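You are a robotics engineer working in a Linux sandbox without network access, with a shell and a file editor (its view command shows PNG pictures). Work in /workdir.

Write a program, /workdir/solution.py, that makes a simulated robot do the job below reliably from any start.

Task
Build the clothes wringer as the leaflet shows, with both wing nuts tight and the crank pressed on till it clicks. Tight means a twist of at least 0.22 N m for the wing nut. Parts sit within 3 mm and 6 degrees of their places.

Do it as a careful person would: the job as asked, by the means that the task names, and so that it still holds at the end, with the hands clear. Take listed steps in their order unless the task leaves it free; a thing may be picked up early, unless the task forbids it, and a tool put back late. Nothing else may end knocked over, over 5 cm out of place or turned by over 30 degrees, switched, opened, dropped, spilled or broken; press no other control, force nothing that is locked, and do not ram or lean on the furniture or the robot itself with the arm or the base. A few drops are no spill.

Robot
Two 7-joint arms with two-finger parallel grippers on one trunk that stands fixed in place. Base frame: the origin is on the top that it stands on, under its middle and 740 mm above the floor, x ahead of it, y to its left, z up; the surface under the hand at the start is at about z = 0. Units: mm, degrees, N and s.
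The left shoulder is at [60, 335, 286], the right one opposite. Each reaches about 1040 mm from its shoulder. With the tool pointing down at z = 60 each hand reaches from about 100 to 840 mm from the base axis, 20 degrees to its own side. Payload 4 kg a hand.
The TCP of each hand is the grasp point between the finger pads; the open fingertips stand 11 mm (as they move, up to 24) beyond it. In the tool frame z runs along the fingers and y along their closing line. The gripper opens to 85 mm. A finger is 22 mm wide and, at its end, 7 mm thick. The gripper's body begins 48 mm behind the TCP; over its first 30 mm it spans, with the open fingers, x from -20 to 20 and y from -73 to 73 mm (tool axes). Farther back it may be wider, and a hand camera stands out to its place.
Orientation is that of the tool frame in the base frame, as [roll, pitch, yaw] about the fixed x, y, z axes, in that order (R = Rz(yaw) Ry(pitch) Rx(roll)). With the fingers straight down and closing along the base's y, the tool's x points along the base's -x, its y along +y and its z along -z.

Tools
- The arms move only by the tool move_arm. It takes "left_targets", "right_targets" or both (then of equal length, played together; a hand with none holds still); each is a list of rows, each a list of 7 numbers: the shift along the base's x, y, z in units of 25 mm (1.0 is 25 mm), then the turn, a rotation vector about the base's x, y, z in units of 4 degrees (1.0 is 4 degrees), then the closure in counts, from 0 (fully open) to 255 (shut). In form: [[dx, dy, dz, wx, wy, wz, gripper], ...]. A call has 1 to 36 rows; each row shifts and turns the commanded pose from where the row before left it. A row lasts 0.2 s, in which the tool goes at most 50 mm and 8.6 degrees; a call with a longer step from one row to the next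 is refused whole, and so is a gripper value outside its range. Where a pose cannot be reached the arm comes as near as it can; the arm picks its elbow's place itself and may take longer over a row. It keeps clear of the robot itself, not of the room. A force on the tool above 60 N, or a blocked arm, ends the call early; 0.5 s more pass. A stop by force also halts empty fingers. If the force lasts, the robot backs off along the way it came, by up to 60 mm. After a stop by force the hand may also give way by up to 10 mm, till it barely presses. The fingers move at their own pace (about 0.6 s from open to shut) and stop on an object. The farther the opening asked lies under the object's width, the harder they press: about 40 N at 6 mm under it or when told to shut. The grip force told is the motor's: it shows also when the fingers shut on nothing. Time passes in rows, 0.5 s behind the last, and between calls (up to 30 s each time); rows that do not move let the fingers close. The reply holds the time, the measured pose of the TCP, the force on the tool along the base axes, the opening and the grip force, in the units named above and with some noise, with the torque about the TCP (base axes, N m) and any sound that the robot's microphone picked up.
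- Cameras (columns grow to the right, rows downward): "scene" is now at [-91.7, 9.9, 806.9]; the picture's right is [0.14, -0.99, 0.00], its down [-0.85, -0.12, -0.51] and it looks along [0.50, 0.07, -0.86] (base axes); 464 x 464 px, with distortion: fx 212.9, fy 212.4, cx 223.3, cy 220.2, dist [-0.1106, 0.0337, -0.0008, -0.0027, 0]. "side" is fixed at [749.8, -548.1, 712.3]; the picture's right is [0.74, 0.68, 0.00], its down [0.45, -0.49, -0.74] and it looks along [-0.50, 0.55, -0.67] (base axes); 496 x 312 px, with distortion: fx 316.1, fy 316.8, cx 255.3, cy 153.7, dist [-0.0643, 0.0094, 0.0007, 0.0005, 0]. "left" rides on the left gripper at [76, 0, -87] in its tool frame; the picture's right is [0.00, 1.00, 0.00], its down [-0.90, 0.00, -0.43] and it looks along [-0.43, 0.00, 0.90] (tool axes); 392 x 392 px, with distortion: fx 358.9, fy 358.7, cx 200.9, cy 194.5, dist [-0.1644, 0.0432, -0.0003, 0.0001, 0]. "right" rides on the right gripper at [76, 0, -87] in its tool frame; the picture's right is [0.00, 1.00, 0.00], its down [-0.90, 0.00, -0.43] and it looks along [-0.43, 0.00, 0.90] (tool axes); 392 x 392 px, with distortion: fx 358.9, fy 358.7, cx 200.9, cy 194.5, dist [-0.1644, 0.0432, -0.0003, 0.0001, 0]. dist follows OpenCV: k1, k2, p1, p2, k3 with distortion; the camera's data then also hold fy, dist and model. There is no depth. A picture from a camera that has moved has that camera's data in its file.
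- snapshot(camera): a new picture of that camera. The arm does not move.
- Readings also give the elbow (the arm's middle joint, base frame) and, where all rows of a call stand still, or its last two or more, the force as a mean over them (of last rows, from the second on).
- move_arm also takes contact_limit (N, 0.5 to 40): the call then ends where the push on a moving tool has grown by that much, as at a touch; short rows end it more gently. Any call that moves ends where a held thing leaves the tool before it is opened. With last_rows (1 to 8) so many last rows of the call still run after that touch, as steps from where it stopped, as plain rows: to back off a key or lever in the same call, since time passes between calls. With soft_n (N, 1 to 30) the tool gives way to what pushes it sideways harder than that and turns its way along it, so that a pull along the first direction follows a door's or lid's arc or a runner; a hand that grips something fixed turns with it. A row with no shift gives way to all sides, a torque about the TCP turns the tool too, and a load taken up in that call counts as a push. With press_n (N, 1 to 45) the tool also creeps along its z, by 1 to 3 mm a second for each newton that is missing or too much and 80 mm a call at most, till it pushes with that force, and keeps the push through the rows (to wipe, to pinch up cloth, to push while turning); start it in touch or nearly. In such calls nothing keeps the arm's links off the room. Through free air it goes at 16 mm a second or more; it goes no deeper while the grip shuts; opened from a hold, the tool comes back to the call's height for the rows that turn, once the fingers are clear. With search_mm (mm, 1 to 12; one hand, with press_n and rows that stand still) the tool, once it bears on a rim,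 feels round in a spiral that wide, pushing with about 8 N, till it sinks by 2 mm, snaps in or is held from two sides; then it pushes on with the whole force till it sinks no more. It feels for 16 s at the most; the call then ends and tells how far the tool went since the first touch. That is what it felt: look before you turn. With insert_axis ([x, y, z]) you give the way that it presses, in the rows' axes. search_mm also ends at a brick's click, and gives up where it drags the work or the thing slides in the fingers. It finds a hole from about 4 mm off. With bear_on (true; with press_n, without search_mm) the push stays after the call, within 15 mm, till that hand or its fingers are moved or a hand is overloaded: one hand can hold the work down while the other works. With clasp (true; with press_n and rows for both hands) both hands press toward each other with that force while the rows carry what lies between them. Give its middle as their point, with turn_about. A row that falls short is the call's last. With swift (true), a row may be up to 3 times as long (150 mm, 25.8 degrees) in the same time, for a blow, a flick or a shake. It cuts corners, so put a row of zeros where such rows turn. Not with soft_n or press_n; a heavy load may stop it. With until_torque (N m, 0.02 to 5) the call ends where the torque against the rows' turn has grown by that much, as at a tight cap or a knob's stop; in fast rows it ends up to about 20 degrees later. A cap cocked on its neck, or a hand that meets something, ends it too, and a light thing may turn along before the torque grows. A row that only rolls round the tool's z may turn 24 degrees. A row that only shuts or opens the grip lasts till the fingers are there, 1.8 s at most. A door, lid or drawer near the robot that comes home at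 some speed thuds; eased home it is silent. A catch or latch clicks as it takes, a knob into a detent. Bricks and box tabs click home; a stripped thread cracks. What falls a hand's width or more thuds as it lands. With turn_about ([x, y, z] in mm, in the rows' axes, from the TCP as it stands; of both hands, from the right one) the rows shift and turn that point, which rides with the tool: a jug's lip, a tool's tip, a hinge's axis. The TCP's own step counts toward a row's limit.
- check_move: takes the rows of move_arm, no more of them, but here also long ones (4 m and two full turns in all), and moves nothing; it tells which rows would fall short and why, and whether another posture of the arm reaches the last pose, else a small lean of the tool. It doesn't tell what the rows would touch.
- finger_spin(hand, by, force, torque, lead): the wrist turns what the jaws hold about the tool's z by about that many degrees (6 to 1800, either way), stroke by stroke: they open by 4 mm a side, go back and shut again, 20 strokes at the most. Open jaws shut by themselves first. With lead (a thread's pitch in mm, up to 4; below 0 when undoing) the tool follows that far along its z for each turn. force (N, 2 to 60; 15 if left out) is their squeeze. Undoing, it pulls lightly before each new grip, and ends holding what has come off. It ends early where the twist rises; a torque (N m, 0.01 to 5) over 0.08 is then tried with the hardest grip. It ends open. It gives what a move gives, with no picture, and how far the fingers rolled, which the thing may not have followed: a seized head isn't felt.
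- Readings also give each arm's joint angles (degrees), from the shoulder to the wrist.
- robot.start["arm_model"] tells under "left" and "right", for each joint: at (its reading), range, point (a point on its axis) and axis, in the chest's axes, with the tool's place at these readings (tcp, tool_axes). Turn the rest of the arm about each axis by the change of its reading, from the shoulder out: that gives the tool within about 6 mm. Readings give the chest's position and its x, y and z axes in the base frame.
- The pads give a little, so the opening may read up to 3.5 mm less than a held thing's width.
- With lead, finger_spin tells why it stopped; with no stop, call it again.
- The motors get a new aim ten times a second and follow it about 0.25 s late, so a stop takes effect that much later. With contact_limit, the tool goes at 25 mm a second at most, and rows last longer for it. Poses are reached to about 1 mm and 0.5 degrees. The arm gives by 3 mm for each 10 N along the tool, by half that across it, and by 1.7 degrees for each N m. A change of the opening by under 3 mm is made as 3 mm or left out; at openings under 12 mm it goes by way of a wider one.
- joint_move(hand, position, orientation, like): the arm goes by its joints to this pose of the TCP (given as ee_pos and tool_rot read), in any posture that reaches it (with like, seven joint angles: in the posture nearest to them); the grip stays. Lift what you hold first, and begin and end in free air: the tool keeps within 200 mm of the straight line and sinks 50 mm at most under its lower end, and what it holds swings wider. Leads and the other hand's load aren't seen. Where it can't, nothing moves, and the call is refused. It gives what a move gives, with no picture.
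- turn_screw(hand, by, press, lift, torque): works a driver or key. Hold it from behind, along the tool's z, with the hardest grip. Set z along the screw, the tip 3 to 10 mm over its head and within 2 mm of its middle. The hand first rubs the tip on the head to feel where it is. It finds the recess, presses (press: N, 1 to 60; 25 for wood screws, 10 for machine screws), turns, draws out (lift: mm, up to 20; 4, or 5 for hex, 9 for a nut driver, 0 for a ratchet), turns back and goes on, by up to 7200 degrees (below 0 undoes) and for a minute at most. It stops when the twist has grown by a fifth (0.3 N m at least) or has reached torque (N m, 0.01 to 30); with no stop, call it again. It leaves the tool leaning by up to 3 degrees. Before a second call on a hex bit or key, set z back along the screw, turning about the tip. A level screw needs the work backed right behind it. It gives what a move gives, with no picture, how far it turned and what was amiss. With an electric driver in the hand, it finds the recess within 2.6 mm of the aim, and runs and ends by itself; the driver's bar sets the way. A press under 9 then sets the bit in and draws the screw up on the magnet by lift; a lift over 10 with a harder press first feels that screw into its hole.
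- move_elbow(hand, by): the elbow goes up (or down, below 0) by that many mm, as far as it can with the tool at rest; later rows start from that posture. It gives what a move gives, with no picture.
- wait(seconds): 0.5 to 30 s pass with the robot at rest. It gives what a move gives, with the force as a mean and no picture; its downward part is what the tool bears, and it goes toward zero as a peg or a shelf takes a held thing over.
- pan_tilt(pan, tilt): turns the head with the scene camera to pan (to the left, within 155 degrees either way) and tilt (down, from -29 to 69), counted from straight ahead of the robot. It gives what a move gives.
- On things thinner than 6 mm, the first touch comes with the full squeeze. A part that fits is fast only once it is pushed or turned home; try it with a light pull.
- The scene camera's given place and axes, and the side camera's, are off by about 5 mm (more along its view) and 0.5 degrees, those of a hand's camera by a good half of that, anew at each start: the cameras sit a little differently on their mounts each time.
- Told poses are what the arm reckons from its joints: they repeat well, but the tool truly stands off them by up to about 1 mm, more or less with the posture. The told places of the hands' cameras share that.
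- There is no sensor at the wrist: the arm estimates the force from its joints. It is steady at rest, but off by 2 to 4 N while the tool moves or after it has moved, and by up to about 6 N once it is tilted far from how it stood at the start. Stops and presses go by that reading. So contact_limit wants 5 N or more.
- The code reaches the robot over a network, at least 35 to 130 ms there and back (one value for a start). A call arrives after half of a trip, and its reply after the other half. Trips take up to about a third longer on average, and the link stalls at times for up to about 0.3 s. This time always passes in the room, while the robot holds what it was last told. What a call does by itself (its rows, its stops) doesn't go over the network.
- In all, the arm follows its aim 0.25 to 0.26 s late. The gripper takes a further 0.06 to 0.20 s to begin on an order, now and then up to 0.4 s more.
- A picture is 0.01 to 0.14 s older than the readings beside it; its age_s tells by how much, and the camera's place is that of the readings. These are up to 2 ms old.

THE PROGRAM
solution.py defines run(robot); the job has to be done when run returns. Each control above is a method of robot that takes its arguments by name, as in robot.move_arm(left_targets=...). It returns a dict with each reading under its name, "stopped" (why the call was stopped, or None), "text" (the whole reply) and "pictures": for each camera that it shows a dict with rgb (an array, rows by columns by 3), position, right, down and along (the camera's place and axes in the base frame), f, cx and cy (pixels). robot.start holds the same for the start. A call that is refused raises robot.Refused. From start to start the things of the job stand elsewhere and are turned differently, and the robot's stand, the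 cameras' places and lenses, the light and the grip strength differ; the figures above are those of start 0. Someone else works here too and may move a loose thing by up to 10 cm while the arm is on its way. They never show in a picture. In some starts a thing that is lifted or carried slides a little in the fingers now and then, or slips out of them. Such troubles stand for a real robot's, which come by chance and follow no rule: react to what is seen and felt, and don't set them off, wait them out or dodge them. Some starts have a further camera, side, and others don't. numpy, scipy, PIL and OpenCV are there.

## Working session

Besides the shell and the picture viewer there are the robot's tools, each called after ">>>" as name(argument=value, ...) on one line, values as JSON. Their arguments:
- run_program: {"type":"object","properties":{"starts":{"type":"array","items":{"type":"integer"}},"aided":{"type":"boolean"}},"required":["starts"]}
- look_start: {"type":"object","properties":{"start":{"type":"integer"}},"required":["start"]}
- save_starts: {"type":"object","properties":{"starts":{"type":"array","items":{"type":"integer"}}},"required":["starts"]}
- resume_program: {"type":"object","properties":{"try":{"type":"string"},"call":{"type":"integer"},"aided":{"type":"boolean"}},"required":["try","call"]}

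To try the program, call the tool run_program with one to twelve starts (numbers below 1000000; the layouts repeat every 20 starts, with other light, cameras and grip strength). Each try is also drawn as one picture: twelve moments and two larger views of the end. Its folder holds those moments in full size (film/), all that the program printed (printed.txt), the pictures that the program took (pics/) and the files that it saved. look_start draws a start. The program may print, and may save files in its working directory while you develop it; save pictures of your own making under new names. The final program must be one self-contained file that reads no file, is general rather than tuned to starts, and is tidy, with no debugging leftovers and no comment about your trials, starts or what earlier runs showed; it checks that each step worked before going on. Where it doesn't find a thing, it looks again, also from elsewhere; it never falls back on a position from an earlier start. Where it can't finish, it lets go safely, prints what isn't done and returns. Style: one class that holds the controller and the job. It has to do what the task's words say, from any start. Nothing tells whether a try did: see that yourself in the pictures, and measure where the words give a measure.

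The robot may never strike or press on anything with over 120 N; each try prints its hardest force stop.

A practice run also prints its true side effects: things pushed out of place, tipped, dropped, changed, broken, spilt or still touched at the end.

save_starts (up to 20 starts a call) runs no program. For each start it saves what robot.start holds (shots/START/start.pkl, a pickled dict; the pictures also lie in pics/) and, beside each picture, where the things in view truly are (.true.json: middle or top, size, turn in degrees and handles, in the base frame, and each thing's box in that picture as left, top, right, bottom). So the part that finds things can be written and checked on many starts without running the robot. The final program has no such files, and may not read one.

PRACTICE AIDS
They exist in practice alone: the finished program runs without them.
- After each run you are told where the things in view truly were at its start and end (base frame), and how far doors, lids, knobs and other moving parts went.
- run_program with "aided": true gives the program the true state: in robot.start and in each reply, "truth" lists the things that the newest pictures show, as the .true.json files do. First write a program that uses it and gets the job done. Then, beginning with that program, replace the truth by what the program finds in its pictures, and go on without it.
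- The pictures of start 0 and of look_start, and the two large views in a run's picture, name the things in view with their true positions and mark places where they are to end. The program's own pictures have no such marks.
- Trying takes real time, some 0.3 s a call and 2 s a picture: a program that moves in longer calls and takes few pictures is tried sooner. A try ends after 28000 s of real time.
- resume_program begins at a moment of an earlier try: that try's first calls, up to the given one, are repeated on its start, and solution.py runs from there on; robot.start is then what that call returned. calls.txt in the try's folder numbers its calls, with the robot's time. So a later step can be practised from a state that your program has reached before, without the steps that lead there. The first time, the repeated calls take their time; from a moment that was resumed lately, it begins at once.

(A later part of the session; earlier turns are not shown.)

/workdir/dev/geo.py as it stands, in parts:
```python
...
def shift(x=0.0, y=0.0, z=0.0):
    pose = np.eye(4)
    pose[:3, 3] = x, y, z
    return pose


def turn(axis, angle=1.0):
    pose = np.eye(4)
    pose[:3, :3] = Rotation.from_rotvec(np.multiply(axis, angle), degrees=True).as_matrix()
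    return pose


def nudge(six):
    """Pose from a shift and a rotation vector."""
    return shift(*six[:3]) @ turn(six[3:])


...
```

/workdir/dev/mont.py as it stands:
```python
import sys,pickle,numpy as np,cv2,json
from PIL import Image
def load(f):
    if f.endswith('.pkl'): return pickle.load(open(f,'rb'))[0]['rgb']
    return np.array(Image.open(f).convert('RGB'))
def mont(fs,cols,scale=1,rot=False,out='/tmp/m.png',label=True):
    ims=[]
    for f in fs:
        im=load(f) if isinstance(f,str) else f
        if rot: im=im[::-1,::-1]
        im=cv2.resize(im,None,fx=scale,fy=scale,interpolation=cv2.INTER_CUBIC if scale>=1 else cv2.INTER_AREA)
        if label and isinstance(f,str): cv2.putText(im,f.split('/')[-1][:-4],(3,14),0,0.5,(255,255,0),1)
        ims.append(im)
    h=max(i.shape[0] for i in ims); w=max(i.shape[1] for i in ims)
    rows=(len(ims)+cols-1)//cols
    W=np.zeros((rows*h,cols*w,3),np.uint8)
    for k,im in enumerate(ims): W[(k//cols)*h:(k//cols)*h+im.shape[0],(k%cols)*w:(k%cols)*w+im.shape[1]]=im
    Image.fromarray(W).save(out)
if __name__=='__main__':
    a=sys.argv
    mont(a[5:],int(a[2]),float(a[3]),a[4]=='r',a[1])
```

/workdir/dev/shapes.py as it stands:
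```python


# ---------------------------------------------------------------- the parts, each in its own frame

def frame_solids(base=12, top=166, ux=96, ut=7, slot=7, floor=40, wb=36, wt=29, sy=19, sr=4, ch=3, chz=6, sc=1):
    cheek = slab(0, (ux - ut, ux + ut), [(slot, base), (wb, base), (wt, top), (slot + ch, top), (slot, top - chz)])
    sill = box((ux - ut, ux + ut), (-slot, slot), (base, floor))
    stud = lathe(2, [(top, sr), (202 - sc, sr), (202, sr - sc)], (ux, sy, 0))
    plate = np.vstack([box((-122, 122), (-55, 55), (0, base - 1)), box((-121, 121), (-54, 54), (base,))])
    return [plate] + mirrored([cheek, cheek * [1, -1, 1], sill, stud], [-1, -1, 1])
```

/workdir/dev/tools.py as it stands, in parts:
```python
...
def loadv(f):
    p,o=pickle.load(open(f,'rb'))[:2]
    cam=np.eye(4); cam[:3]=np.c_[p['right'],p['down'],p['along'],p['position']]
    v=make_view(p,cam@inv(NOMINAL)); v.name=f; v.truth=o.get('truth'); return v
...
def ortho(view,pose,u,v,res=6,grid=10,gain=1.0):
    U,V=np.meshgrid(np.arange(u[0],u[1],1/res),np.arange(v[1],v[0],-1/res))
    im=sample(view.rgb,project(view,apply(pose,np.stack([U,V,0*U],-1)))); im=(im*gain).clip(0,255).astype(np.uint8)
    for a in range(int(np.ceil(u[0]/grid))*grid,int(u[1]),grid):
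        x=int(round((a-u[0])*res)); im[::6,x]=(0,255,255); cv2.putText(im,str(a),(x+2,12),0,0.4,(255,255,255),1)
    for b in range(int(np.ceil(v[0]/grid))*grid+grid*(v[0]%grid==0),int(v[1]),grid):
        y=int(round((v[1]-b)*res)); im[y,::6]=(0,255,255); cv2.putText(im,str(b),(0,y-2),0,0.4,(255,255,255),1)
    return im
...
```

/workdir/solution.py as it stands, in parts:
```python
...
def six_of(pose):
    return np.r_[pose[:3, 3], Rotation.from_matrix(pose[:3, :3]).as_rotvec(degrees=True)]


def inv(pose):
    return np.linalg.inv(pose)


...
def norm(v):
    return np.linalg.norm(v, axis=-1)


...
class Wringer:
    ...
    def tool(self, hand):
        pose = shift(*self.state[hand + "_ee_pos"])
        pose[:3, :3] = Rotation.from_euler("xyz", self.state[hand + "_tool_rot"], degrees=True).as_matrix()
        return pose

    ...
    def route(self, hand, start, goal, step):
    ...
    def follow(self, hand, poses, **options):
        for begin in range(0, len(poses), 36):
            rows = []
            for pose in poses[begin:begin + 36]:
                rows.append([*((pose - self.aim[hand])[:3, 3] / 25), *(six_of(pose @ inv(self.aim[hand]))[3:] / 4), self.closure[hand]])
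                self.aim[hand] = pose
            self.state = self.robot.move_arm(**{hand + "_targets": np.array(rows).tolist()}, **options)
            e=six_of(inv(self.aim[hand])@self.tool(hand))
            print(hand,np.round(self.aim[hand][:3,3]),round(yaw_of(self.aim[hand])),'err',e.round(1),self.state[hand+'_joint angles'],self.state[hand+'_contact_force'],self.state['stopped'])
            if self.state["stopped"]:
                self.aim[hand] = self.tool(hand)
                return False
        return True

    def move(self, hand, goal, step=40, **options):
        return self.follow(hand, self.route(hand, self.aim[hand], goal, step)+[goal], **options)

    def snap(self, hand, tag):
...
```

```bash
cd /workdir; head -32 runs/006_start16/printed.txt | sed 's/\] \[[^]]*\] None/]/' | cut -c1-150; R=runs/006_start16; ls $R/*.pkl | xargs -n1 basename | tr '\n' ' '; python3 dev/mont.py /tmp/a.png 5 0.95 r $R/*_s?.pkl $R/left_c?.pkl $R/left_[dtw]*.pkl $R/left_cr*.pkl $R/right_[blptw]*.pkl
```

```text
left [543.   4. 340.] 0 err [ 0.   0.7  0.  -0.  -0.   0. ] [27.6, 41.2, -17.5, 41.7, 11.4, 98.3, 140.9]
left [330. 470. 340.] 90 err [-0.6  0.8 -0.4  0.1  0.2  0.2] [-16.9, -1.1, 11.0, 101.5, 0.0, 79.6, 118.1]
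right [ 364. -282.  340.] 0 err [-0.1 -0.1 -0.1  0.1  0.   0. ] [113.5, -29.6, 71.0, 102.2, 27.8, 88.4, 134.0]
right [ 330. -470.  340.] -90 err [-0.3  0.7  0.3  0.1  0.1 -0. ] [70.1, -21.8, 73.9, 102.6, 20.9, 84.3, 90.4]
left [330. 433. 329.] 90 err [-0.2  0.8 -0.2 -0.2 -0.2 -0. ] [-25.4, 7.5, 17.9, 99.9, -19.9, 90.8, 136.4]
left [330. 153. 329.] 90 err [0.2 0.5 0.6 0.  0.1 0.2] [0.0, -3.3, -8.7, 111.2, -27.1, 70.1, 90.3]
left [316. -64. 300.] 0 err [-0.2 -1.   1.2  0.1  0.1 -0.2] [35.9, 26.5, -33.5, 78.3, 14.3, 79.5, 110.6]
left [ 361. -109.  300.] 90 err [ 1.1 -0.6  1.2 -0.2 -0.2  0.1] [49.7, 32.5, -10.8, 64.1, 5.7, 84.2, 30.6]
left [406. -64. 300.] 180 err [ 1.2  0.2  0.6 -0.2  0.  -0. ] [53.2, 30.2, 8.7, 67.3, -4.6, 82.6, -45.1]
left [361. -19. 300.] -90 err [ 0.2  0.4  0.7 -0.1 -0.2 -0.2] [68.6, 22.4, 29.3, 82.2, -11.0, 78.1, -129.1]
left [361. -19. 260.] -90 err [ 0.4  0.8  0.8 -0.1 -0.2 -0.1] [68.2, 24.0, 28.6, 87.4, -11.9, 71.4, -128.0]
left [330. 193. 260.] 180 err [ 0.2 -0.5  0.6 -0.2 -0.1 -0.2] [46.2, 2.3, 20.8, 113.7, -1.2, 64.1, -25.1]
left [298. 193. 197.] 180 err [-0.1 -0.4  1.  -0.   0.1  0.1] [51.7, -3.7, 10.7, 135.8, 17.3, 37.6, -53.7]
left [298. 193. 260.] 180 err [-0.1 -0.6  0.4 -0.1 -0.  -0. ] [51.8, -10.3, 9.5, 127.0, 14.7, 52.8, -50.2]
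left [330. 341. 260.] 180 err [ 0.1 -0.8  0.3  0.2 -0.  -0.2] [39.6, -3.6, 40.4, 118.6, 2.8, 64.1, -0.7]
left [298. 341. 197.] 180 err [ 0.6 -0.6  0.7  0.1  0.1 -0.3] [37.9, -14.9, 33.2, 142.3, 15.9, 36.0, -16.5]
left [283. 271. 197.] 180 err [ 0.1 -0.6  0.7  0.2  0.1 -0.2] [38.9, -12.4, 13.5, 142.2, 15.7, 37.3, -37.1]
left [283. 271. 260.] 180 err [-0.1 -1.   1.   0.1  0.1 -0.3] [40.8, -19.4, 12.6, 132.6, 14.1, 53.8, -35.8]
left [227.  60. 260.] 90 err [-0.1 -0.9  0.5 -0.  -0.3 -0.1] [61.1, 4.8, 3.3, 110.9, -0.1, 64.6, 32.1]
left [227.  60. 125.] 90 err [-1.  -0.8  1.  -0.  -0.3 -0.2] [61.9, 18.0, 4.9, 125.4, -2.4, 36.9, 34.5]
left [227.  60. 260.] 90 err [-0.4 -0.4  0.3  0.1 -0.2 -0.2] [61.7, 4.6, 4.0, 111.1, -0.2, 64.5, 32.1]
left [165.  -6. 260.] 90 err [-0.1 -0.7  1.3  0.1 -0.3 -0.2] [70.3, 9.4, -2.5, 105.6, 0.6, 65.3, 16.8]
left [165.  -6. 125.] 90 err [ 0.  -0.1  1.5 -0.  -0.3 -0.2] [72.0, 21.6, -0.6, 119.3, 0.5, 39.3, 16.9]
left [165.  -6. 300.] 90 err [-0.4 -0.3  0.9  0.1 -0.2 -0.2] [70.4, 7.3, -2.4, 100.2, 0.5, 72.6, 16.9]
left [330. 470. 340.] 90 err [-0.2 -0.4  0.3 -0.   0.  -0.2] [58.5, -11.6, 74.6, 102.7, 11.3, 80.6, 103.7]
right [ 330. -433.  328.] -90 err [-0.1  0.8 -0.2  0.1 -0.  -0.1] [77.3, -35.7, 82.8, 101.0, 10.4, 86.0, 92.5]
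right [ 330. -153.  328.] -90 err [-0.1 -0.1  0.1  0.2 -0.2 -0.2] [84.9, -12.9, 63.5, 112.8, -12.9, 64.5, 73.9]
right [316. -64. 300.] 0 err [-0.9 -0.2  0.6 -0.1  0.  -0.1] [93.0, 13.0, 58.8, 99.0, -11.6, 74.4, 148.3]
right [361. -19. 300.] -90 err [ 0.5  1.7  0.4  0.2 -0.2 -0.1] [92.6, 33.2, 79.0, 87.6, -32.5, 86.3, 77.0]
right [406. -64. 300.] -180 err [2.2 0.  0.3 0.2 0.  0.2] [85.1, 46.4, 98.2, 87.3, -46.6, 97.9, 8.5]
right [ 361. -109.  300.] 90 err [ 1.1 -1.5  0.3  0.3 -0.3  0.1] [91.0, 48.9, 112.0, 98.8, -45.7, 100.1, -69.8]
right [ 361. -109.  260.] 90 err [ 0.8 -1.5  0.   0.3 -0.3  0. ] [90.8, 51.5, 109.2, 104.1, -48.3, 95.5, -67.8]
left_c0.pkl left_c1.pkl left_c2.pkl left_c3.pkl left_crank-roller0.pkl left_drip-pan0.pkl left_s0.pkl left_s1.pkl left_top-roller0.pkl left_wing-nut0.pkl left_wing-nut1.pkl right_bearing-block0.pkl right_bearing-block1.pkl right_c0.pkl right_c1.pkl right_c2.pkl right_c3.pkl right_leaf-spring0.pkl right_pressure-block0.pkl right_pressure-block1.pkl right_s0.pkl right_s1.pkl right_top-bar0.pkl right_wringer-crank0.pkl 
```

View /tmp/a.png

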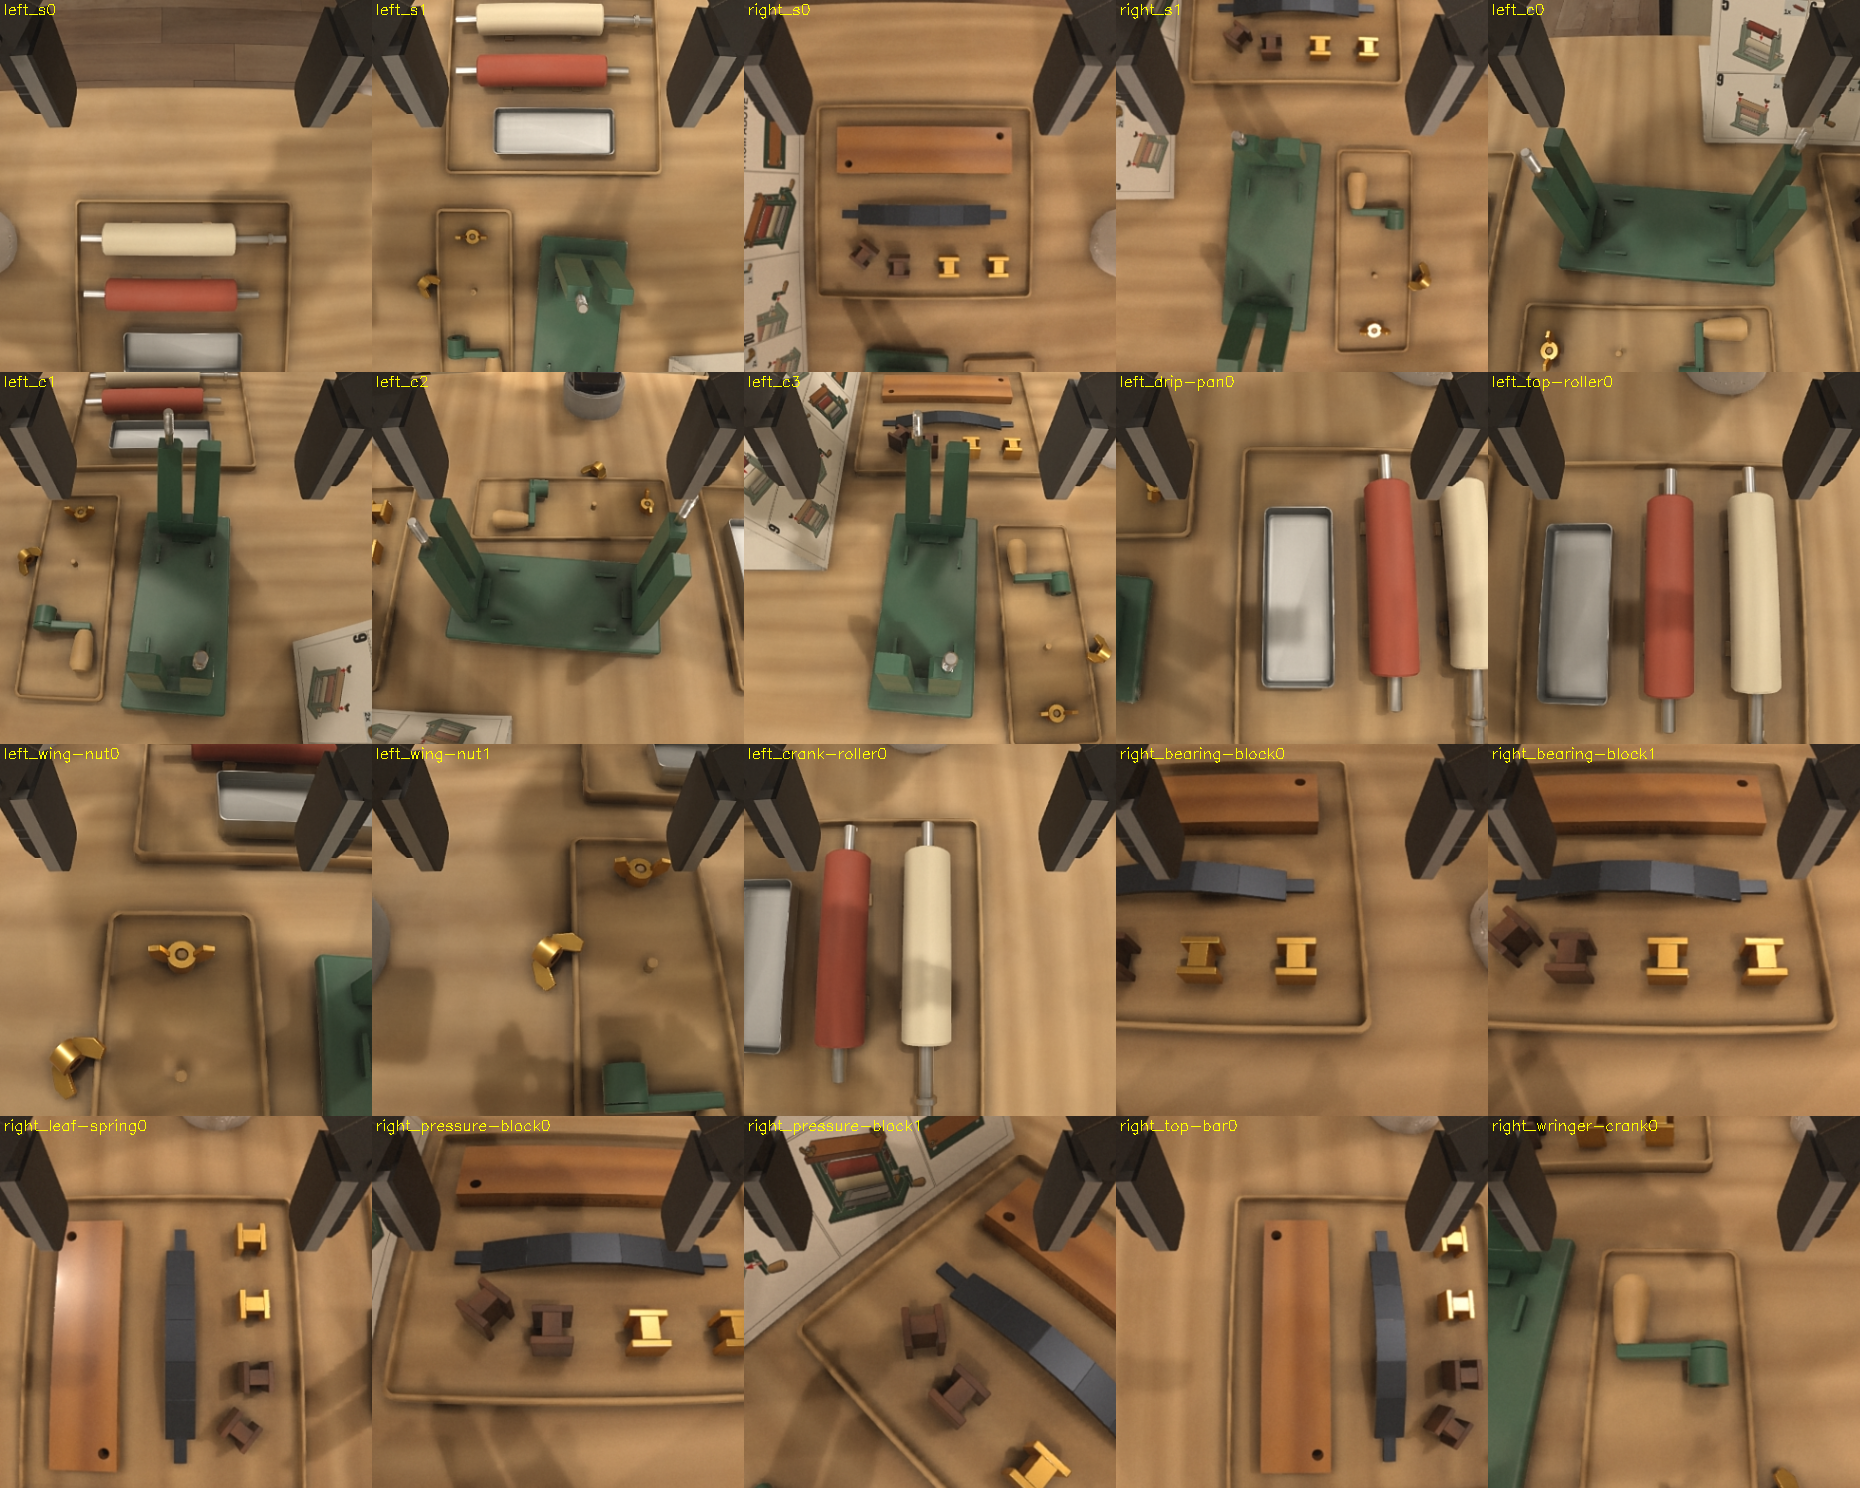

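```bash
cd /workdir; python3 - <<'E'
s=open('solution.py').read()
s=s.replace("            print(hand,np.round(self.aim","            log(hand,np.round(self.aim")
s=s.replace("""            if self.state["stopped"]:
                self.aim""","""            if self.state["stopped"] or norm(e[:3])>3 or norm(e[3:])>1.5:
                self.aim""")
s=s.replace("""        return self.follow(hand, self.route(hand, self.aim[hand], goal, step)+[goal], **options)
""","""        far=norm((goal-self.aim[hand])[:2,3])>60 or norm(six_of(inv(goal)@self.aim[hand])[3:])>40
        ok=self.follow(hand, self.route(hand, self.aim[hand], goal, step)+[goal], **options)
        if far:
            t=self.state['time']; e=self.state[hand+'_elbow']
            try:
                self.state=self.robot.move_elbow(hand=hand,by=300)
                log('  elbow',e,self.state[hand+'_elbow'],six_of(inv(self.aim[hand])@self.tool(hand)).round(1),self.state[hand+'_joint angles'],self.state['stopped'],round(self.state['time']-t,1),[l for l in self.state['text'].split(chr(10)) if not l.startswith(('left_','right_','chest','head','time'))])
            except self.robot.Refused as ex: log('  refused',ex)
        return ok
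""")
s+='''
def log(*a):
    with open('log.txt','a') as f: print(*a,file=f)
'''
open('solution.py','w').write(s)
E
cp solution.py dev/collect.py
```

```text
(no output)
```

>>> run_program(starts=[12,25,49,77,104,131], aided=true)

```text
start 12: the program ran to its end; ended at 137 s after 102 calls; force stops 0; side effects: none; picture: runs/007_start12/film.png
truly, at the start (base frame, mm): wringer frame middle [424.0, 120.0, 101.0], turned -167.0 degrees; drip pan middle [330.0, 293.0, 15.0], turned 0.0 degrees; bearing block middle [237.0, -205.0, 15.0], turned -90.0 degrees; pressure block middle [361.0, -205.0, 18.0], turned -90.0 degrees; bearing block middle [303.0, -186.0, 15.0], turned -154.0 degrees; pressure block middle [423.0, -205.0, 18.0], turned -90.0 degrees; crank roller middle [330.0, 441.0, 24.0], turned -90.0 degrees; top roller middle [315.0, 371.0, 24.0], turned -90.0 degrees; leaf spring middle [330.0, -269.0, 13.0], turned 0.0 degrees; top bar middle [330.0, -351.0, 12.0], turned 0.0 degrees; wing nut middle [227.0, 160.0, 16.0], turned 0.0 degrees; wing nut middle [203.0, 85.0, 13.0], turned -162.0 degrees; wringer crank middle [228.0, -9.0, 17.0], turned 0.0 degrees; roller tray middle [330.0, 365.0, 7.0], turned -90.0 degrees; crank tray middle [227.0, 60.0, 8.0], turned -90.0 degrees; wringer leaflet middle [589.0, -205.0, 133.0], turned -91.0 degrees
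truly, at the end (base frame, mm): wringer frame middle [424.0, 120.0, 101.0], turned -167.0 degrees; drip pan middle [330.0, 293.0, 15.0], turned 0.0 degrees; bearing block middle [237.0, -205.0, 15.0], turned -90.0 degrees; pressure block middle [361.0, -205.0, 18.0], turned -90.0 degrees; bearing block middle [303.0, -186.0, 15.0], turned -154.0 degrees; pressure block middle [423.0, -205.0, 18.0], turned -90.0 degrees; crank roller middle [330.0, 441.0, 24.0], turned -90.0 degrees; top roller middle [315.0, 371.0, 24.0], turned -90.0 degrees; leaf spring middle [330.0, -269.0, 13.0], turned 0.0 degrees; top bar middle [330.0, -351.0, 12.0], turned 0.0 degrees; wing nut middle [227.0, 160.0, 16.0], turned 0.0 degrees; wing nut middle [203.0, 85.0, 13.0], turned -162.0 degrees; wringer crank middle [228.0, -9.0, 17.0], turned 0.0 degrees; roller tray middle [330.0, 365.0, 7.0], turned -90.0 degrees; wringer tray middle [330.0, -285.0, 7.0], turned -90.0 degrees; wringer leaflet middle [589.0, -205.0, 133.0], turned -91.0 degrees

start 25: the program ran to its end; ended at 144 s after 98 calls; force stops 0; side effects: none; picture: runs/007_start25/film.png
truly, at the start (base frame, mm): wringer frame middle [349.0, 118.0, 101.0], turned -92.0 degrees; drip pan middle [280.0, 343.0, 15.0], turned 0.0 degrees; bearing block middle [187.0, -155.0, 15.0], turned -90.0 degrees; pressure block middle [294.0, -150.0, 18.0], turned 51.0 degrees; bearing block middle [249.0, -155.0, 15.0], turned -90.0 degrees; pressure block middle [346.0, -172.0, 18.0], turned -55.0 degrees; crank roller middle [280.0, 491.0, 24.0], turned -90.0 degrees; top roller middle [265.0, 421.0, 24.0], turned -90.0 degrees; leaf spring middle [280.0, -219.0, 13.0], turned 0.0 degrees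; top bar middle [280.0, -301.0, 12.0], turned 0.0 degrees; wing nut middle [186.0, 200.0, 16.0], turned 2.0 degrees; wing nut middle [200.0, 141.0, 13.0], turned -74.0 degrees; wringer crank middle [193.0, 31.0, 17.0], turned 2.0 degrees; wringer leaflet middle [545.0, -155.0, 133.0], turned -90.0 degrees; wringer tray middle [280.0, -235.0, 7.0], turned -90.0 degrees; crank tray middle [190.0, 100.0, 8.0], turned -88.0 degrees
truly, at the end (base frame, mm): wringer frame middle [349.0, 118.0, 101.0], turned -92.0 degrees; drip pan middle [280.0, 343.0, 15.0], turned 0.0 degrees; bearing block middle [187.0, -155.0, 15.0], turned -90.0 degrees; pressure block middle [294.0, -150.0, 18.0], turned 51.0 degrees; bearing block middle [249.0, -155.0, 15.0], turned -90.0 degrees; pressure block middle [346.0, -172.0, 18.0], turned -55.0 degrees; crank roller middle [280.0, 491.0, 24.0], turned -90.0 degrees; top roller middle [265.0, 421.0, 24.0], turned -90.0 degrees; leaf spring middle [280.0, -219.0, 13.0], turned 0.0 degrees; top bar middle [280.0, -301.0, 12.0], turned 0.0 degrees; wing nut middle [186.0, 200.0, 16.0], turned 2.0 degrees; wing nut middle [200.0, 141.0, 13.0], turned -74.0 degrees; wringer crank middle [193.0, 31.0, 17.0], turned 2.0 degrees; roller tray middle [280.0, 415.0, 7.0], turned -90.0 degrees; wringer tray middle [280.0, -235.0, 7.0], turned -90.0 degrees

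start 49: the program ran to its end; ended at 148 s after 102 calls; force stops 0; side effects: none; picture: runs/007_start49/film.png
truly, at the start (base frame, mm): wringer frame middle [319.0, -60.0, 101.0], turned -80.0 degrees; drip pan middle [280.0, 193.0, 15.0], turned 0.0 degrees; bearing block middle [187.0, -305.0, 15.0], turned -90.0 degrees; pressure block middle [320.0, -296.0, 18.0], turned 89.0 degrees; bearing block middle [249.0, -305.0, 15.0], turned -90.0 degrees; pressure block middle [391.0, -325.0, 18.0], turned -2.0 degrees; crank roller middle [280.0, 341.0, 24.0], turned -90.0 degrees; top roller middle [265.0, 271.0, 24.0], turned -90.0 degrees; leaf spring middle [280.0, -369.0, 13.0], turned 0.0 degrees; top bar middle [280.0, -451.0, 12.0], turned 0.0 degrees; wing nut middle [177.0, 60.0, 16.0], turned 0.0 degrees; wing nut middle [144.0, -47.0, 13.0], turned 177.0 degrees; wringer crank middle [178.0, -109.0, 17.0], turned 0.0 degrees; wringer leaflet middle [541.0, -304.0, 133.0], turned -91.0 degrees; wringer tray middle [280.0, -385.0, 7.0], turned -90.0 degrees
truly, at the end (base frame, mm): wringer frame middle [319.0, -60.0, 101.0], turned -80.0 degrees; drip pan middle [280.0, 193.0, 15.0], turned 0.0 degrees; bearing block middle [187.0, -305.0, 15.0], turned -90.0 degrees; pressure block middle [320.0, -296.0, 18.0], turned 89.0 degrees; bearing block middle [249.0, -305.0, 15.0], turned -90.0 degrees; pressure block middle [391.0, -325.0, 18.0], turned -2.0 degrees; crank roller middle [280.0, 341.0, 24.0], turned -90.0 degrees; top roller middle [265.0, 271.0, 24.0], turned -90.0 degrees; leaf spring middle [280.0, -369.0, 13.0], turned 0.0 degrees; top bar middle [280.0, -451.0, 12.0], turned 0.0 degrees; wing nut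 middle [177.0, 60.0, 16.0], turned 0.0 degrees; wing nut middle [144.0, -47.0, 13.0], turned 177.0 degrees; wringer crank middle [178.0, -109.0, 17.0], turned 0.0 degrees; wringer tray middle [280.0, -385.0, 7.0], turned -90.0 degrees; wringer leaflet middle [541.0, -304.0, 133.0], turned -91.0 degrees; roller tray middle [280.0, 265.0, 7.0], turned -90.0 degrees

start 77: the program ran to its end; ended at 149 s after 103 calls; force stops 0; side effects: none; picture: runs/007_start77/film.png
truly, at the start (base frame, mm): wringer frame middle [368.0, -40.0, 101.0], turned -85.0 degrees; drip pan middle [330.0, 193.0, 15.0], turned 0.0 degrees; bearing block middle [238.0, -304.0, 15.0], turned -91.0 degrees; pressure block middle [362.0, -306.0, 18.0], turned -91.0 degrees; bearing block middle [302.0, -323.0, 15.0], turned 23.0 degrees; pressure block middle [405.0, -286.0, 18.0], turned 25.0 degrees; crank roller middle [330.0, 341.0, 24.0], turned -90.0 degrees; top roller middle [315.0, 271.0, 24.0], turned -90.0 degrees; leaf spring middle [331.0, -369.0, 13.0], turned -1.0 degrees; top bar middle [330.0, -451.0, 12.0], turned -1.0 degrees; wing nut middle [227.0, 60.0, 16.0], turned 0.0 degrees; wing nut middle [198.0, -14.0, 13.0], turned -83.0 degrees; wringer crank middle [228.0, -109.0, 17.0], turned 0.0 degrees; wringer leaflet middle [590.0, -308.0, 133.0], turned -90.0 degrees; wringer tray middle [330.0, -385.0, 7.0], turned -91.0 degrees; roller tray middle [330.0, 265.0, 7.0], turned -90.0 degrees
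truly, at the end (base frame, mm): wringer frame middle [368.0, -40.0, 101.0], turned -85.0 degrees; drip pan middle [330.0, 193.0, 15.0], turned 0.0 degrees; bearing block middle [238.0, -304.0, 15.0], turned -91.0 degrees; pressure block middle [362.0, -306.0, 18.0], turned -91.0 degrees; bearing block middle [302.0, -323.0, 15.0], turned 23.0 degrees; pressure block middle [405.0, -286.0, 18.0], turned 25.0 degrees; crank roller middle [330.0, 341.0, 24.0], turned -90.0 degrees; top roller middle [315.0, 271.0, 24.0], turned -90.0 degrees; leaf spring middle [331.0, -369.0, 13.0], turned -1.0 degrees; top bar middle [330.0, -451.0, 12.0], turned -1.0 degrees; wing nut middle [227.0, 60.0, 16.0], turned 0.0 degrees; wing nut middle [198.0, -14.0, 13.0], turned -83.0 degrees; wringer crank middle [228.0, -109.0, 17.0], turned 0.0 degrees; wringer tray middle [330.0, -385.0, 7.0], turned -91.0 degrees; wringer leaflet middle [590.0, -308.0, 133.0], turned -90.0 degrees; roller tray middle [330.0, 265.0, 7.0], turned -90.0 degrees

start 104: the program ran to its end; ended at 150 s after 98 calls; force stops 0; side effects: none; picture: runs/007_start104/film.png
truly, at the start (base frame, mm): wringer frame middle [343.0, -82.0, 101.0], turned -96.0 degrees; drip pan middle [280.0, 193.0, 15.0], turned 0.0 degrees; bearing block middle [187.0, -305.0, 15.0], turned -90.0 degrees; pressure block middle [299.0, -320.0, 18.0], turned 2.0 degrees; bearing block middle [249.0, -305.0, 15.0], turned -90.0 degrees; pressure block middle [352.0, -318.0, 18.0], turned -114.0 degrees; crank roller middle [280.0, 341.0, 24.0], turned -90.0 degrees; top roller middle [265.0, 271.0, 24.0], turned -90.0 degrees; leaf spring middle [280.0, -369.0, 13.0], turned 0.0 degrees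; top bar middle [280.0, -451.0, 12.0], turned 0.0 degrees; wing nut middle [203.0, 44.0, 16.0], turned -2.0 degrees; wing nut middle [222.0, -27.0, 13.0], turned 126.0 degrees; wringer crank middle [197.0, -125.0, 17.0], turned -3.0 degrees; wringer leaflet middle [545.0, -289.0, 133.0], turned -90.0 degrees; wringer tray middle [280.0, -385.0, 7.0], turned -90.0 degrees
truly, at the end (base frame, mm): wringer frame middle [343.0, -82.0, 101.0], turned -96.0 degrees; drip pan middle [280.0, 193.0, 15.0], turned 0.0 degrees; bearing block middle [187.0, -305.0, 15.0], turned -90.0 degrees; pressure block middle [299.0, -320.0, 18.0], turned 2.0 degrees; bearing block middle [249.0, -305.0, 15.0], turned -90.0 degrees; pressure block middle [352.0, -318.0, 18.0], turned -114.0 degrees; crank roller middle [280.0, 341.0, 24.0], turned -90.0 degrees; top roller middle [265.0, 271.0, 24.0], turned -90.0 degrees; leaf spring middle [280.0, -369.0, 13.0], turned 0.0 degrees; top bar middle [280.0, -451.0, 12.0], turned 0.0 degrees; wing nut middle [203.0, 44.0, 16.0], turned -2.0 degrees; wing nut middle [222.0, -27.0, 13.0], turned 126.0 degrees; wringer crank middle [197.0, -125.0, 17.0], turned -3.0 degrees; wringer tray middle [280.0, -385.0, 7.0], turned -90.0 degrees; wringer leaflet middle [545.0, -289.0, 133.0], turned -90.0 degrees; roller tray middle [280.0, 265.0, 7.0], turned -90.0 degrees

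start 131: the program ran to its end; ended at 164 s after 103 calls; force stops 0; side effects: none; picture: runs/007_start131/film.png
truly, at the start (base frame, mm): wringer frame middle [336.0, -50.0, 101.0], turned -90.0 degrees; drip pan middle [280.0, 193.0, 15.0], turned 0.0 degrees; bearing block middle [187.0, -305.0, 15.0], turned -90.0 degrees; pressure block middle [311.0, -305.0, 18.0], turned -90.0 degrees; bearing block middle [249.0, -305.0, 15.0], turned -90.0 degrees; pressure block middle [399.0, -318.0, 18.0], turned 98.0 degrees; crank roller middle [280.0, 341.0, 24.0], turned -90.0 degrees; top roller middle [265.0, 271.0, 24.0], turned -90.0 degrees; leaf spring middle [280.0, -369.0, 13.0], turned 0.0 degrees; top bar middle [280.0, -451.0, 12.0], turned 0.0 degrees; wing nut middle [177.0, 60.0, 16.0], turned 0.0 degrees; wing nut middle [207.0, -34.0, 13.0], turned -73.0 degrees; wringer crank middle [178.0, -109.0, 17.0], turned 0.0 degrees; wringer leaflet middle [538.0, -347.0, 133.0], turned -90.0 degrees; wringer tray middle [280.0, -385.0, 7.0], turned -90.0 degrees; roller tray middle [280.0, 265.0, 7.0], turned -90.0 degrees
truly, at the end (base frame, mm): wringer frame middle [336.0, -50.0, 101.0], turned -90.0 degrees; drip pan middle [280.0, 193.0, 15.0], turned 0.0 degrees; bearing block middle [187.0, -305.0, 15.0], turned -90.0 degrees; pressure block middle [311.0, -305.0, 18.0], turned -90.0 degrees; bearing block middle [249.0, -305.0, 15.0], turned -90.0 degrees; pressure block middle [399.0, -318.0, 18.0], turned 98.0 degrees; crank roller middle [280.0, 341.0, 24.0], turned -90.0 degrees; top roller middle [265.0, 271.0, 24.0], turned -90.0 degrees; leaf spring middle [280.0, -369.0, 13.0], turned 0.0 degrees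; top bar middle [280.0, -451.0, 12.0], turned 0.0 degrees; wing nut middle [177.0, 60.0, 16.0], turned 0.0 degrees; wing nut middle [207.0, -34.0, 13.0], turned -73.0 degrees; wringer crank middle [178.0, -109.0, 17.0], turned 0.0 degrees; wringer leaflet middle [538.0, -347.0, 133.0], turned -90.0 degrees; wringer tray middle [280.0, -385.0, 7.0], turned -90.0 degrees; roller tray middle [280.0, 265.0, 7.0], turned -90.0 degrees
```

```bash
cd /workdir; sed -n 1,26p runs/007_start131/log.txt | cut -c1-230;  grep -h elbow runs/007_start*/log.txt | sed "s/.*\] None [0-9.]* //" | sed 's/[0-9.-]\+/N/g' | sort | uniq -c; grep -h -c refused runs/007_start*/log.txt
cat > /tmp/t.py <<'E'
exec(open('/workdir/dev/tools.py').read())
v=loadv('/workdir/runs/005_start2/s2.pkl')
o=pickle.load(open('/workdir/runs/005_start2/s2.pkl','rb'))
a=ortho(v,shift(380,-150,150)@turn(Z,-180)@np.diag([-1.,1,-1,1])@turn(X,90)@np.diag([1.,-1,-1,1]),(-90,130),(-40,220),res=3.5,grid=20,gain=1.3)
R='/workdir/runs/004_start0/'
x=pickle.load(open('/tmp/x0.pkl','rb'))
def L(n):
    v=loadv(R+n+'.pkl'); v.camera=v.tool@v.told@nudge(x[3:9]); return v
ims=[ortho(L('c6'),shift(177,160,15),(-25,25),(-25,25),res=9,grid=5),ortho(L('c1'),shift(262,441,24),(70,160),(-25,25),res=5,grid=10)]
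v=loadv('/workdir/runs/006_start16/left_wing-nut1.pkl'); ims.append(ortho(v,shift(165,-6,9)@turn(Z,51),(-25,25),(-25,25),res=9,grid=5))
v=loadv(R+'b2.pkl'); ims.append(ortho(v,shift(178,-9,16),(-45,45),(-45,45),res=5,grid=10))
mont(ims,2,out='/tmp/b.png'); b=cv2.imread('/tmp/b.png')[...,::-1]
mont([a,b],2,out='/tmp/a.png')
E
python3 /tmp/t.py
```

```text
left [538.  76. 340.] 0 err [ 0.6  0.5 -0.3  0.  -0.   0. ] [14.6, 35.4, -29.3, 54.9, 16.4, 93.2, 141.9] [-1.7, 1.1, -0.9] None
left [330. 470. 340.] 90 err [ 0.4 -0.2 -0.6  0.1  0.2  0.1] [-29.0, -0.7, -1.1, 101.0, -0.2, 79.7, 118.0] [-2.4, 1.3, 1.2] None
  elbow [53.1, 331.9, 706.9] [53.1, 331.9, 706.9] [ 0.8 -0.6 -0.4 -0.   0.1  0.2] [-28.9, -0.6, -1.2, 101.0, -0.1, 79.7, 117.9] None 0.9 ['left hand out of reach, approached as far as the arm can: row 1']
right [ 437. -450.  340.] -72 err [-0.3  0.1  1.4 -0.1  0.  -0.3] [-6.1, 11.6, 15.0, 87.9, -3.2, 80.9, 129.6] [0.4, 0.1, 1.4] None
right [ 437. -450.  340.] 0 err [-0.1 -0.   2.   0.1 -0.1  0.1] [-63.7, 23.9, -68.3, 86.1, 22.2, 84.8, 175.0] [0.1, 0.0, 0.9] None
right [ 330. -470.  340.] -90 err [-0.3  0.4  2.2 -0.1 -0.1 -0. ] [-81.8, 1.1, -54.4, 100.2, 1.0, 79.0, 117.2] [0.7, -0.4, 1.1] None
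  elbow [52.9, -334.0, 707.1] [52.8, -335.0, 706.9] [-0.2  0.7  2.2 -0.1 -0.1 -0.1] [-81.7, 1.2, -54.4, 100.2, 1.0, 79.0, 117.2] None 0.9 ['right hand out of reach, approached as far as the arm can: row 1']
left [330. 432. 330.] 90 err [ 0.  -0.4  0.2 -0.2 -0.3  0.1] [-36.4, 7.6, 4.9, 99.5, -18.8, 90.1, 134.3] [-2.2, 2.0, -0.1] None
left [330. 152. 330.] 90 err [ 0.7 -0.3  0.5 -0.   0.1  0.3] [-11.3, -3.1, -19.6, 110.7, -27.6, 70.7, 90.9] [-3.0, 1.0, -2.6] None
  elbow [33.9, 331.1, 706.0] [33.9, 331.1, 706.0] [ 0.4 -0.4  0.2 -0.   0.2  0.3] [-11.3, -3.1, -19.5, 110.7, -27.6, 70.7, 91.0] None 0.8 ['left hand out of reach, approached as far as the arm can: row 1']
left [291. -50. 300.] 0 err [ 0.2 -1.   0.3 -0.2  0.1  0.1] [30.1, 25.4, -44.1, 82.8, 17.7, 79.1, 105.3] [-2.3, 3.0, -0.6] None
  elbow [216.1, 248.0, 668.0] [146.9, 218.8, 682.1] [ 0.3 -0.5  0.  -0.1  0.1  0. ] [54.3, 19.7, -6.2, 83.8, 2.1, 76.7, 119.4] None 2.1 ['left hand out of reach, approached as far as the arm can: row 1']
left [336. -95. 300.] 90 err [ 0.8 -0.7  0.1 -0.3 -0.2 -0. ] [64.1, 28.2, 12.5, 70.8, -6.0, 81.9, 38.0] [-1.1, 1.8, -2.2] None
  elbow [152.0, 152.9, 655.8] [152.0, 152.9, 655.8] [ 0.7 -0.6 -0.2 -0.3 -0.2  0.1] [64.0, 28.1, 12.5, 70.9, -6.0, 81.9, 38.0] None 0.8 ['left hand out of reach, approached as far as the arm can: row 1']
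left [381. -50. 300.] 180 err [ 0.9  0.7 -0.5  0.  -0.  -0.2] [69.1, 28.3, 33.0, 73.8, -15.1, 82.2, -37.4] [-2.7, -0.1, 0.5] None
  elbow [137.8, 142.9, 654.9] [158.9, 164.9, 659.9] [ 1.1  0.6 -0.1  0.  -0.  -0.1] [60.8, 26.9, 18.6, 73.5, -8.4, 81.0, -42.9] None 1.4 ['left hand out of reach, approached as far as the arm can: row 1']
left [336.  -5. 300.] -90 err [-0.4  0.2 -0.4 -0.2 -0.1 -0. ] [76.3, 19.5, 36.5, 87.3, -11.7, 76.9, -128.7] [-0.6, 1.9, -1.5] None
  elbow [100.9, 192.0, 681.1] [128.2, 218.1, 685.9] [-0.5  0.6 -0.4 -0.2 -0.1  0.1] [61.1, 17.9, 14.8, 86.6, -4.5, 75.9, -135.8] None 1.6 ['left hand out of reach, approached as far as the arm can: row 1']
left [336.  -5. 260.] -90 err [-0.3  0.2  0.1 -0.1 -0.1  0.1] [60.8, 19.5, 14.5, 92.0, -5.1, 69.0, -135.2] [-0.3, 2.9, -1.1] None
left [280. 193. 260.] 180 err [-0.2 -0.5  0.1  0.   0.2 -0.2] [43.4, -3.8, 11.0, 119.5, 1.0, 64.1, -33.1] [0.0, 1.7, 0.8] None
  elbow [44.2, 352.0, 705.9] [44.9, 351.9, 706.0] [-0.2 -0.2  0.2  0.1  0.1 -0.3] [43.4, -3.7, 10.9, 119.4, 1.0, 64.2, -33.2] None 0.9 ['left hand out of reach, approached as far as the arm can: row 1']
left [249. 193. 197.] 180 err [ 0.1  0.  -0.5  0.1 -0.  -0. ] [39.3, -8.3, -10.3, 138.9, 15.4, 40.6, -60.6] [-1.7, 1.5, -2.1] None
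left [249. 193. 260.] 180 err [-0.3  0.  -0.2  0.  -0.  -0.1] [39.7, -15.1, -8.4, 129.8, 10.9, 55.5, -53.5] [-0.6, 1.4, -0.4] None
left [280. 341. 260.] 180 err [-0.1 -1.  -0.3 -0.2 -0.1 -0.1] [31.8, -11.3, 29.3, 124.4, 5.8, 65.7, -5.5] [-3.1, 1.0, -1.2] None
  elbow [-4.0, 377.1, 699.0] [-4.0, 377.1, 699.0] [-0.1 -0.5 -0.2 -0.1 -0.1 -0. ] [31.8, -11.3, 29.1, 124.4, 5.9, 65.6, -5.7] None 0.9 ['left hand out of reach, approached as far as the arm can: row 1']
left [249. 341. 197.] 180 err [ 0.3 -0.1 -0.4 -0.1 -0.2  0.1] [-92.2, -37.4, -38.3, 144.9, -39.5, 63.6, 76.1] [0.1, 1.9, -2.0] None
     72 ['left hand out of reach, approached as far as the arm can: row N']
     80 ['right hand out of reach, approached as far as the arm can: row N']
0
0
0
0
0
0
```

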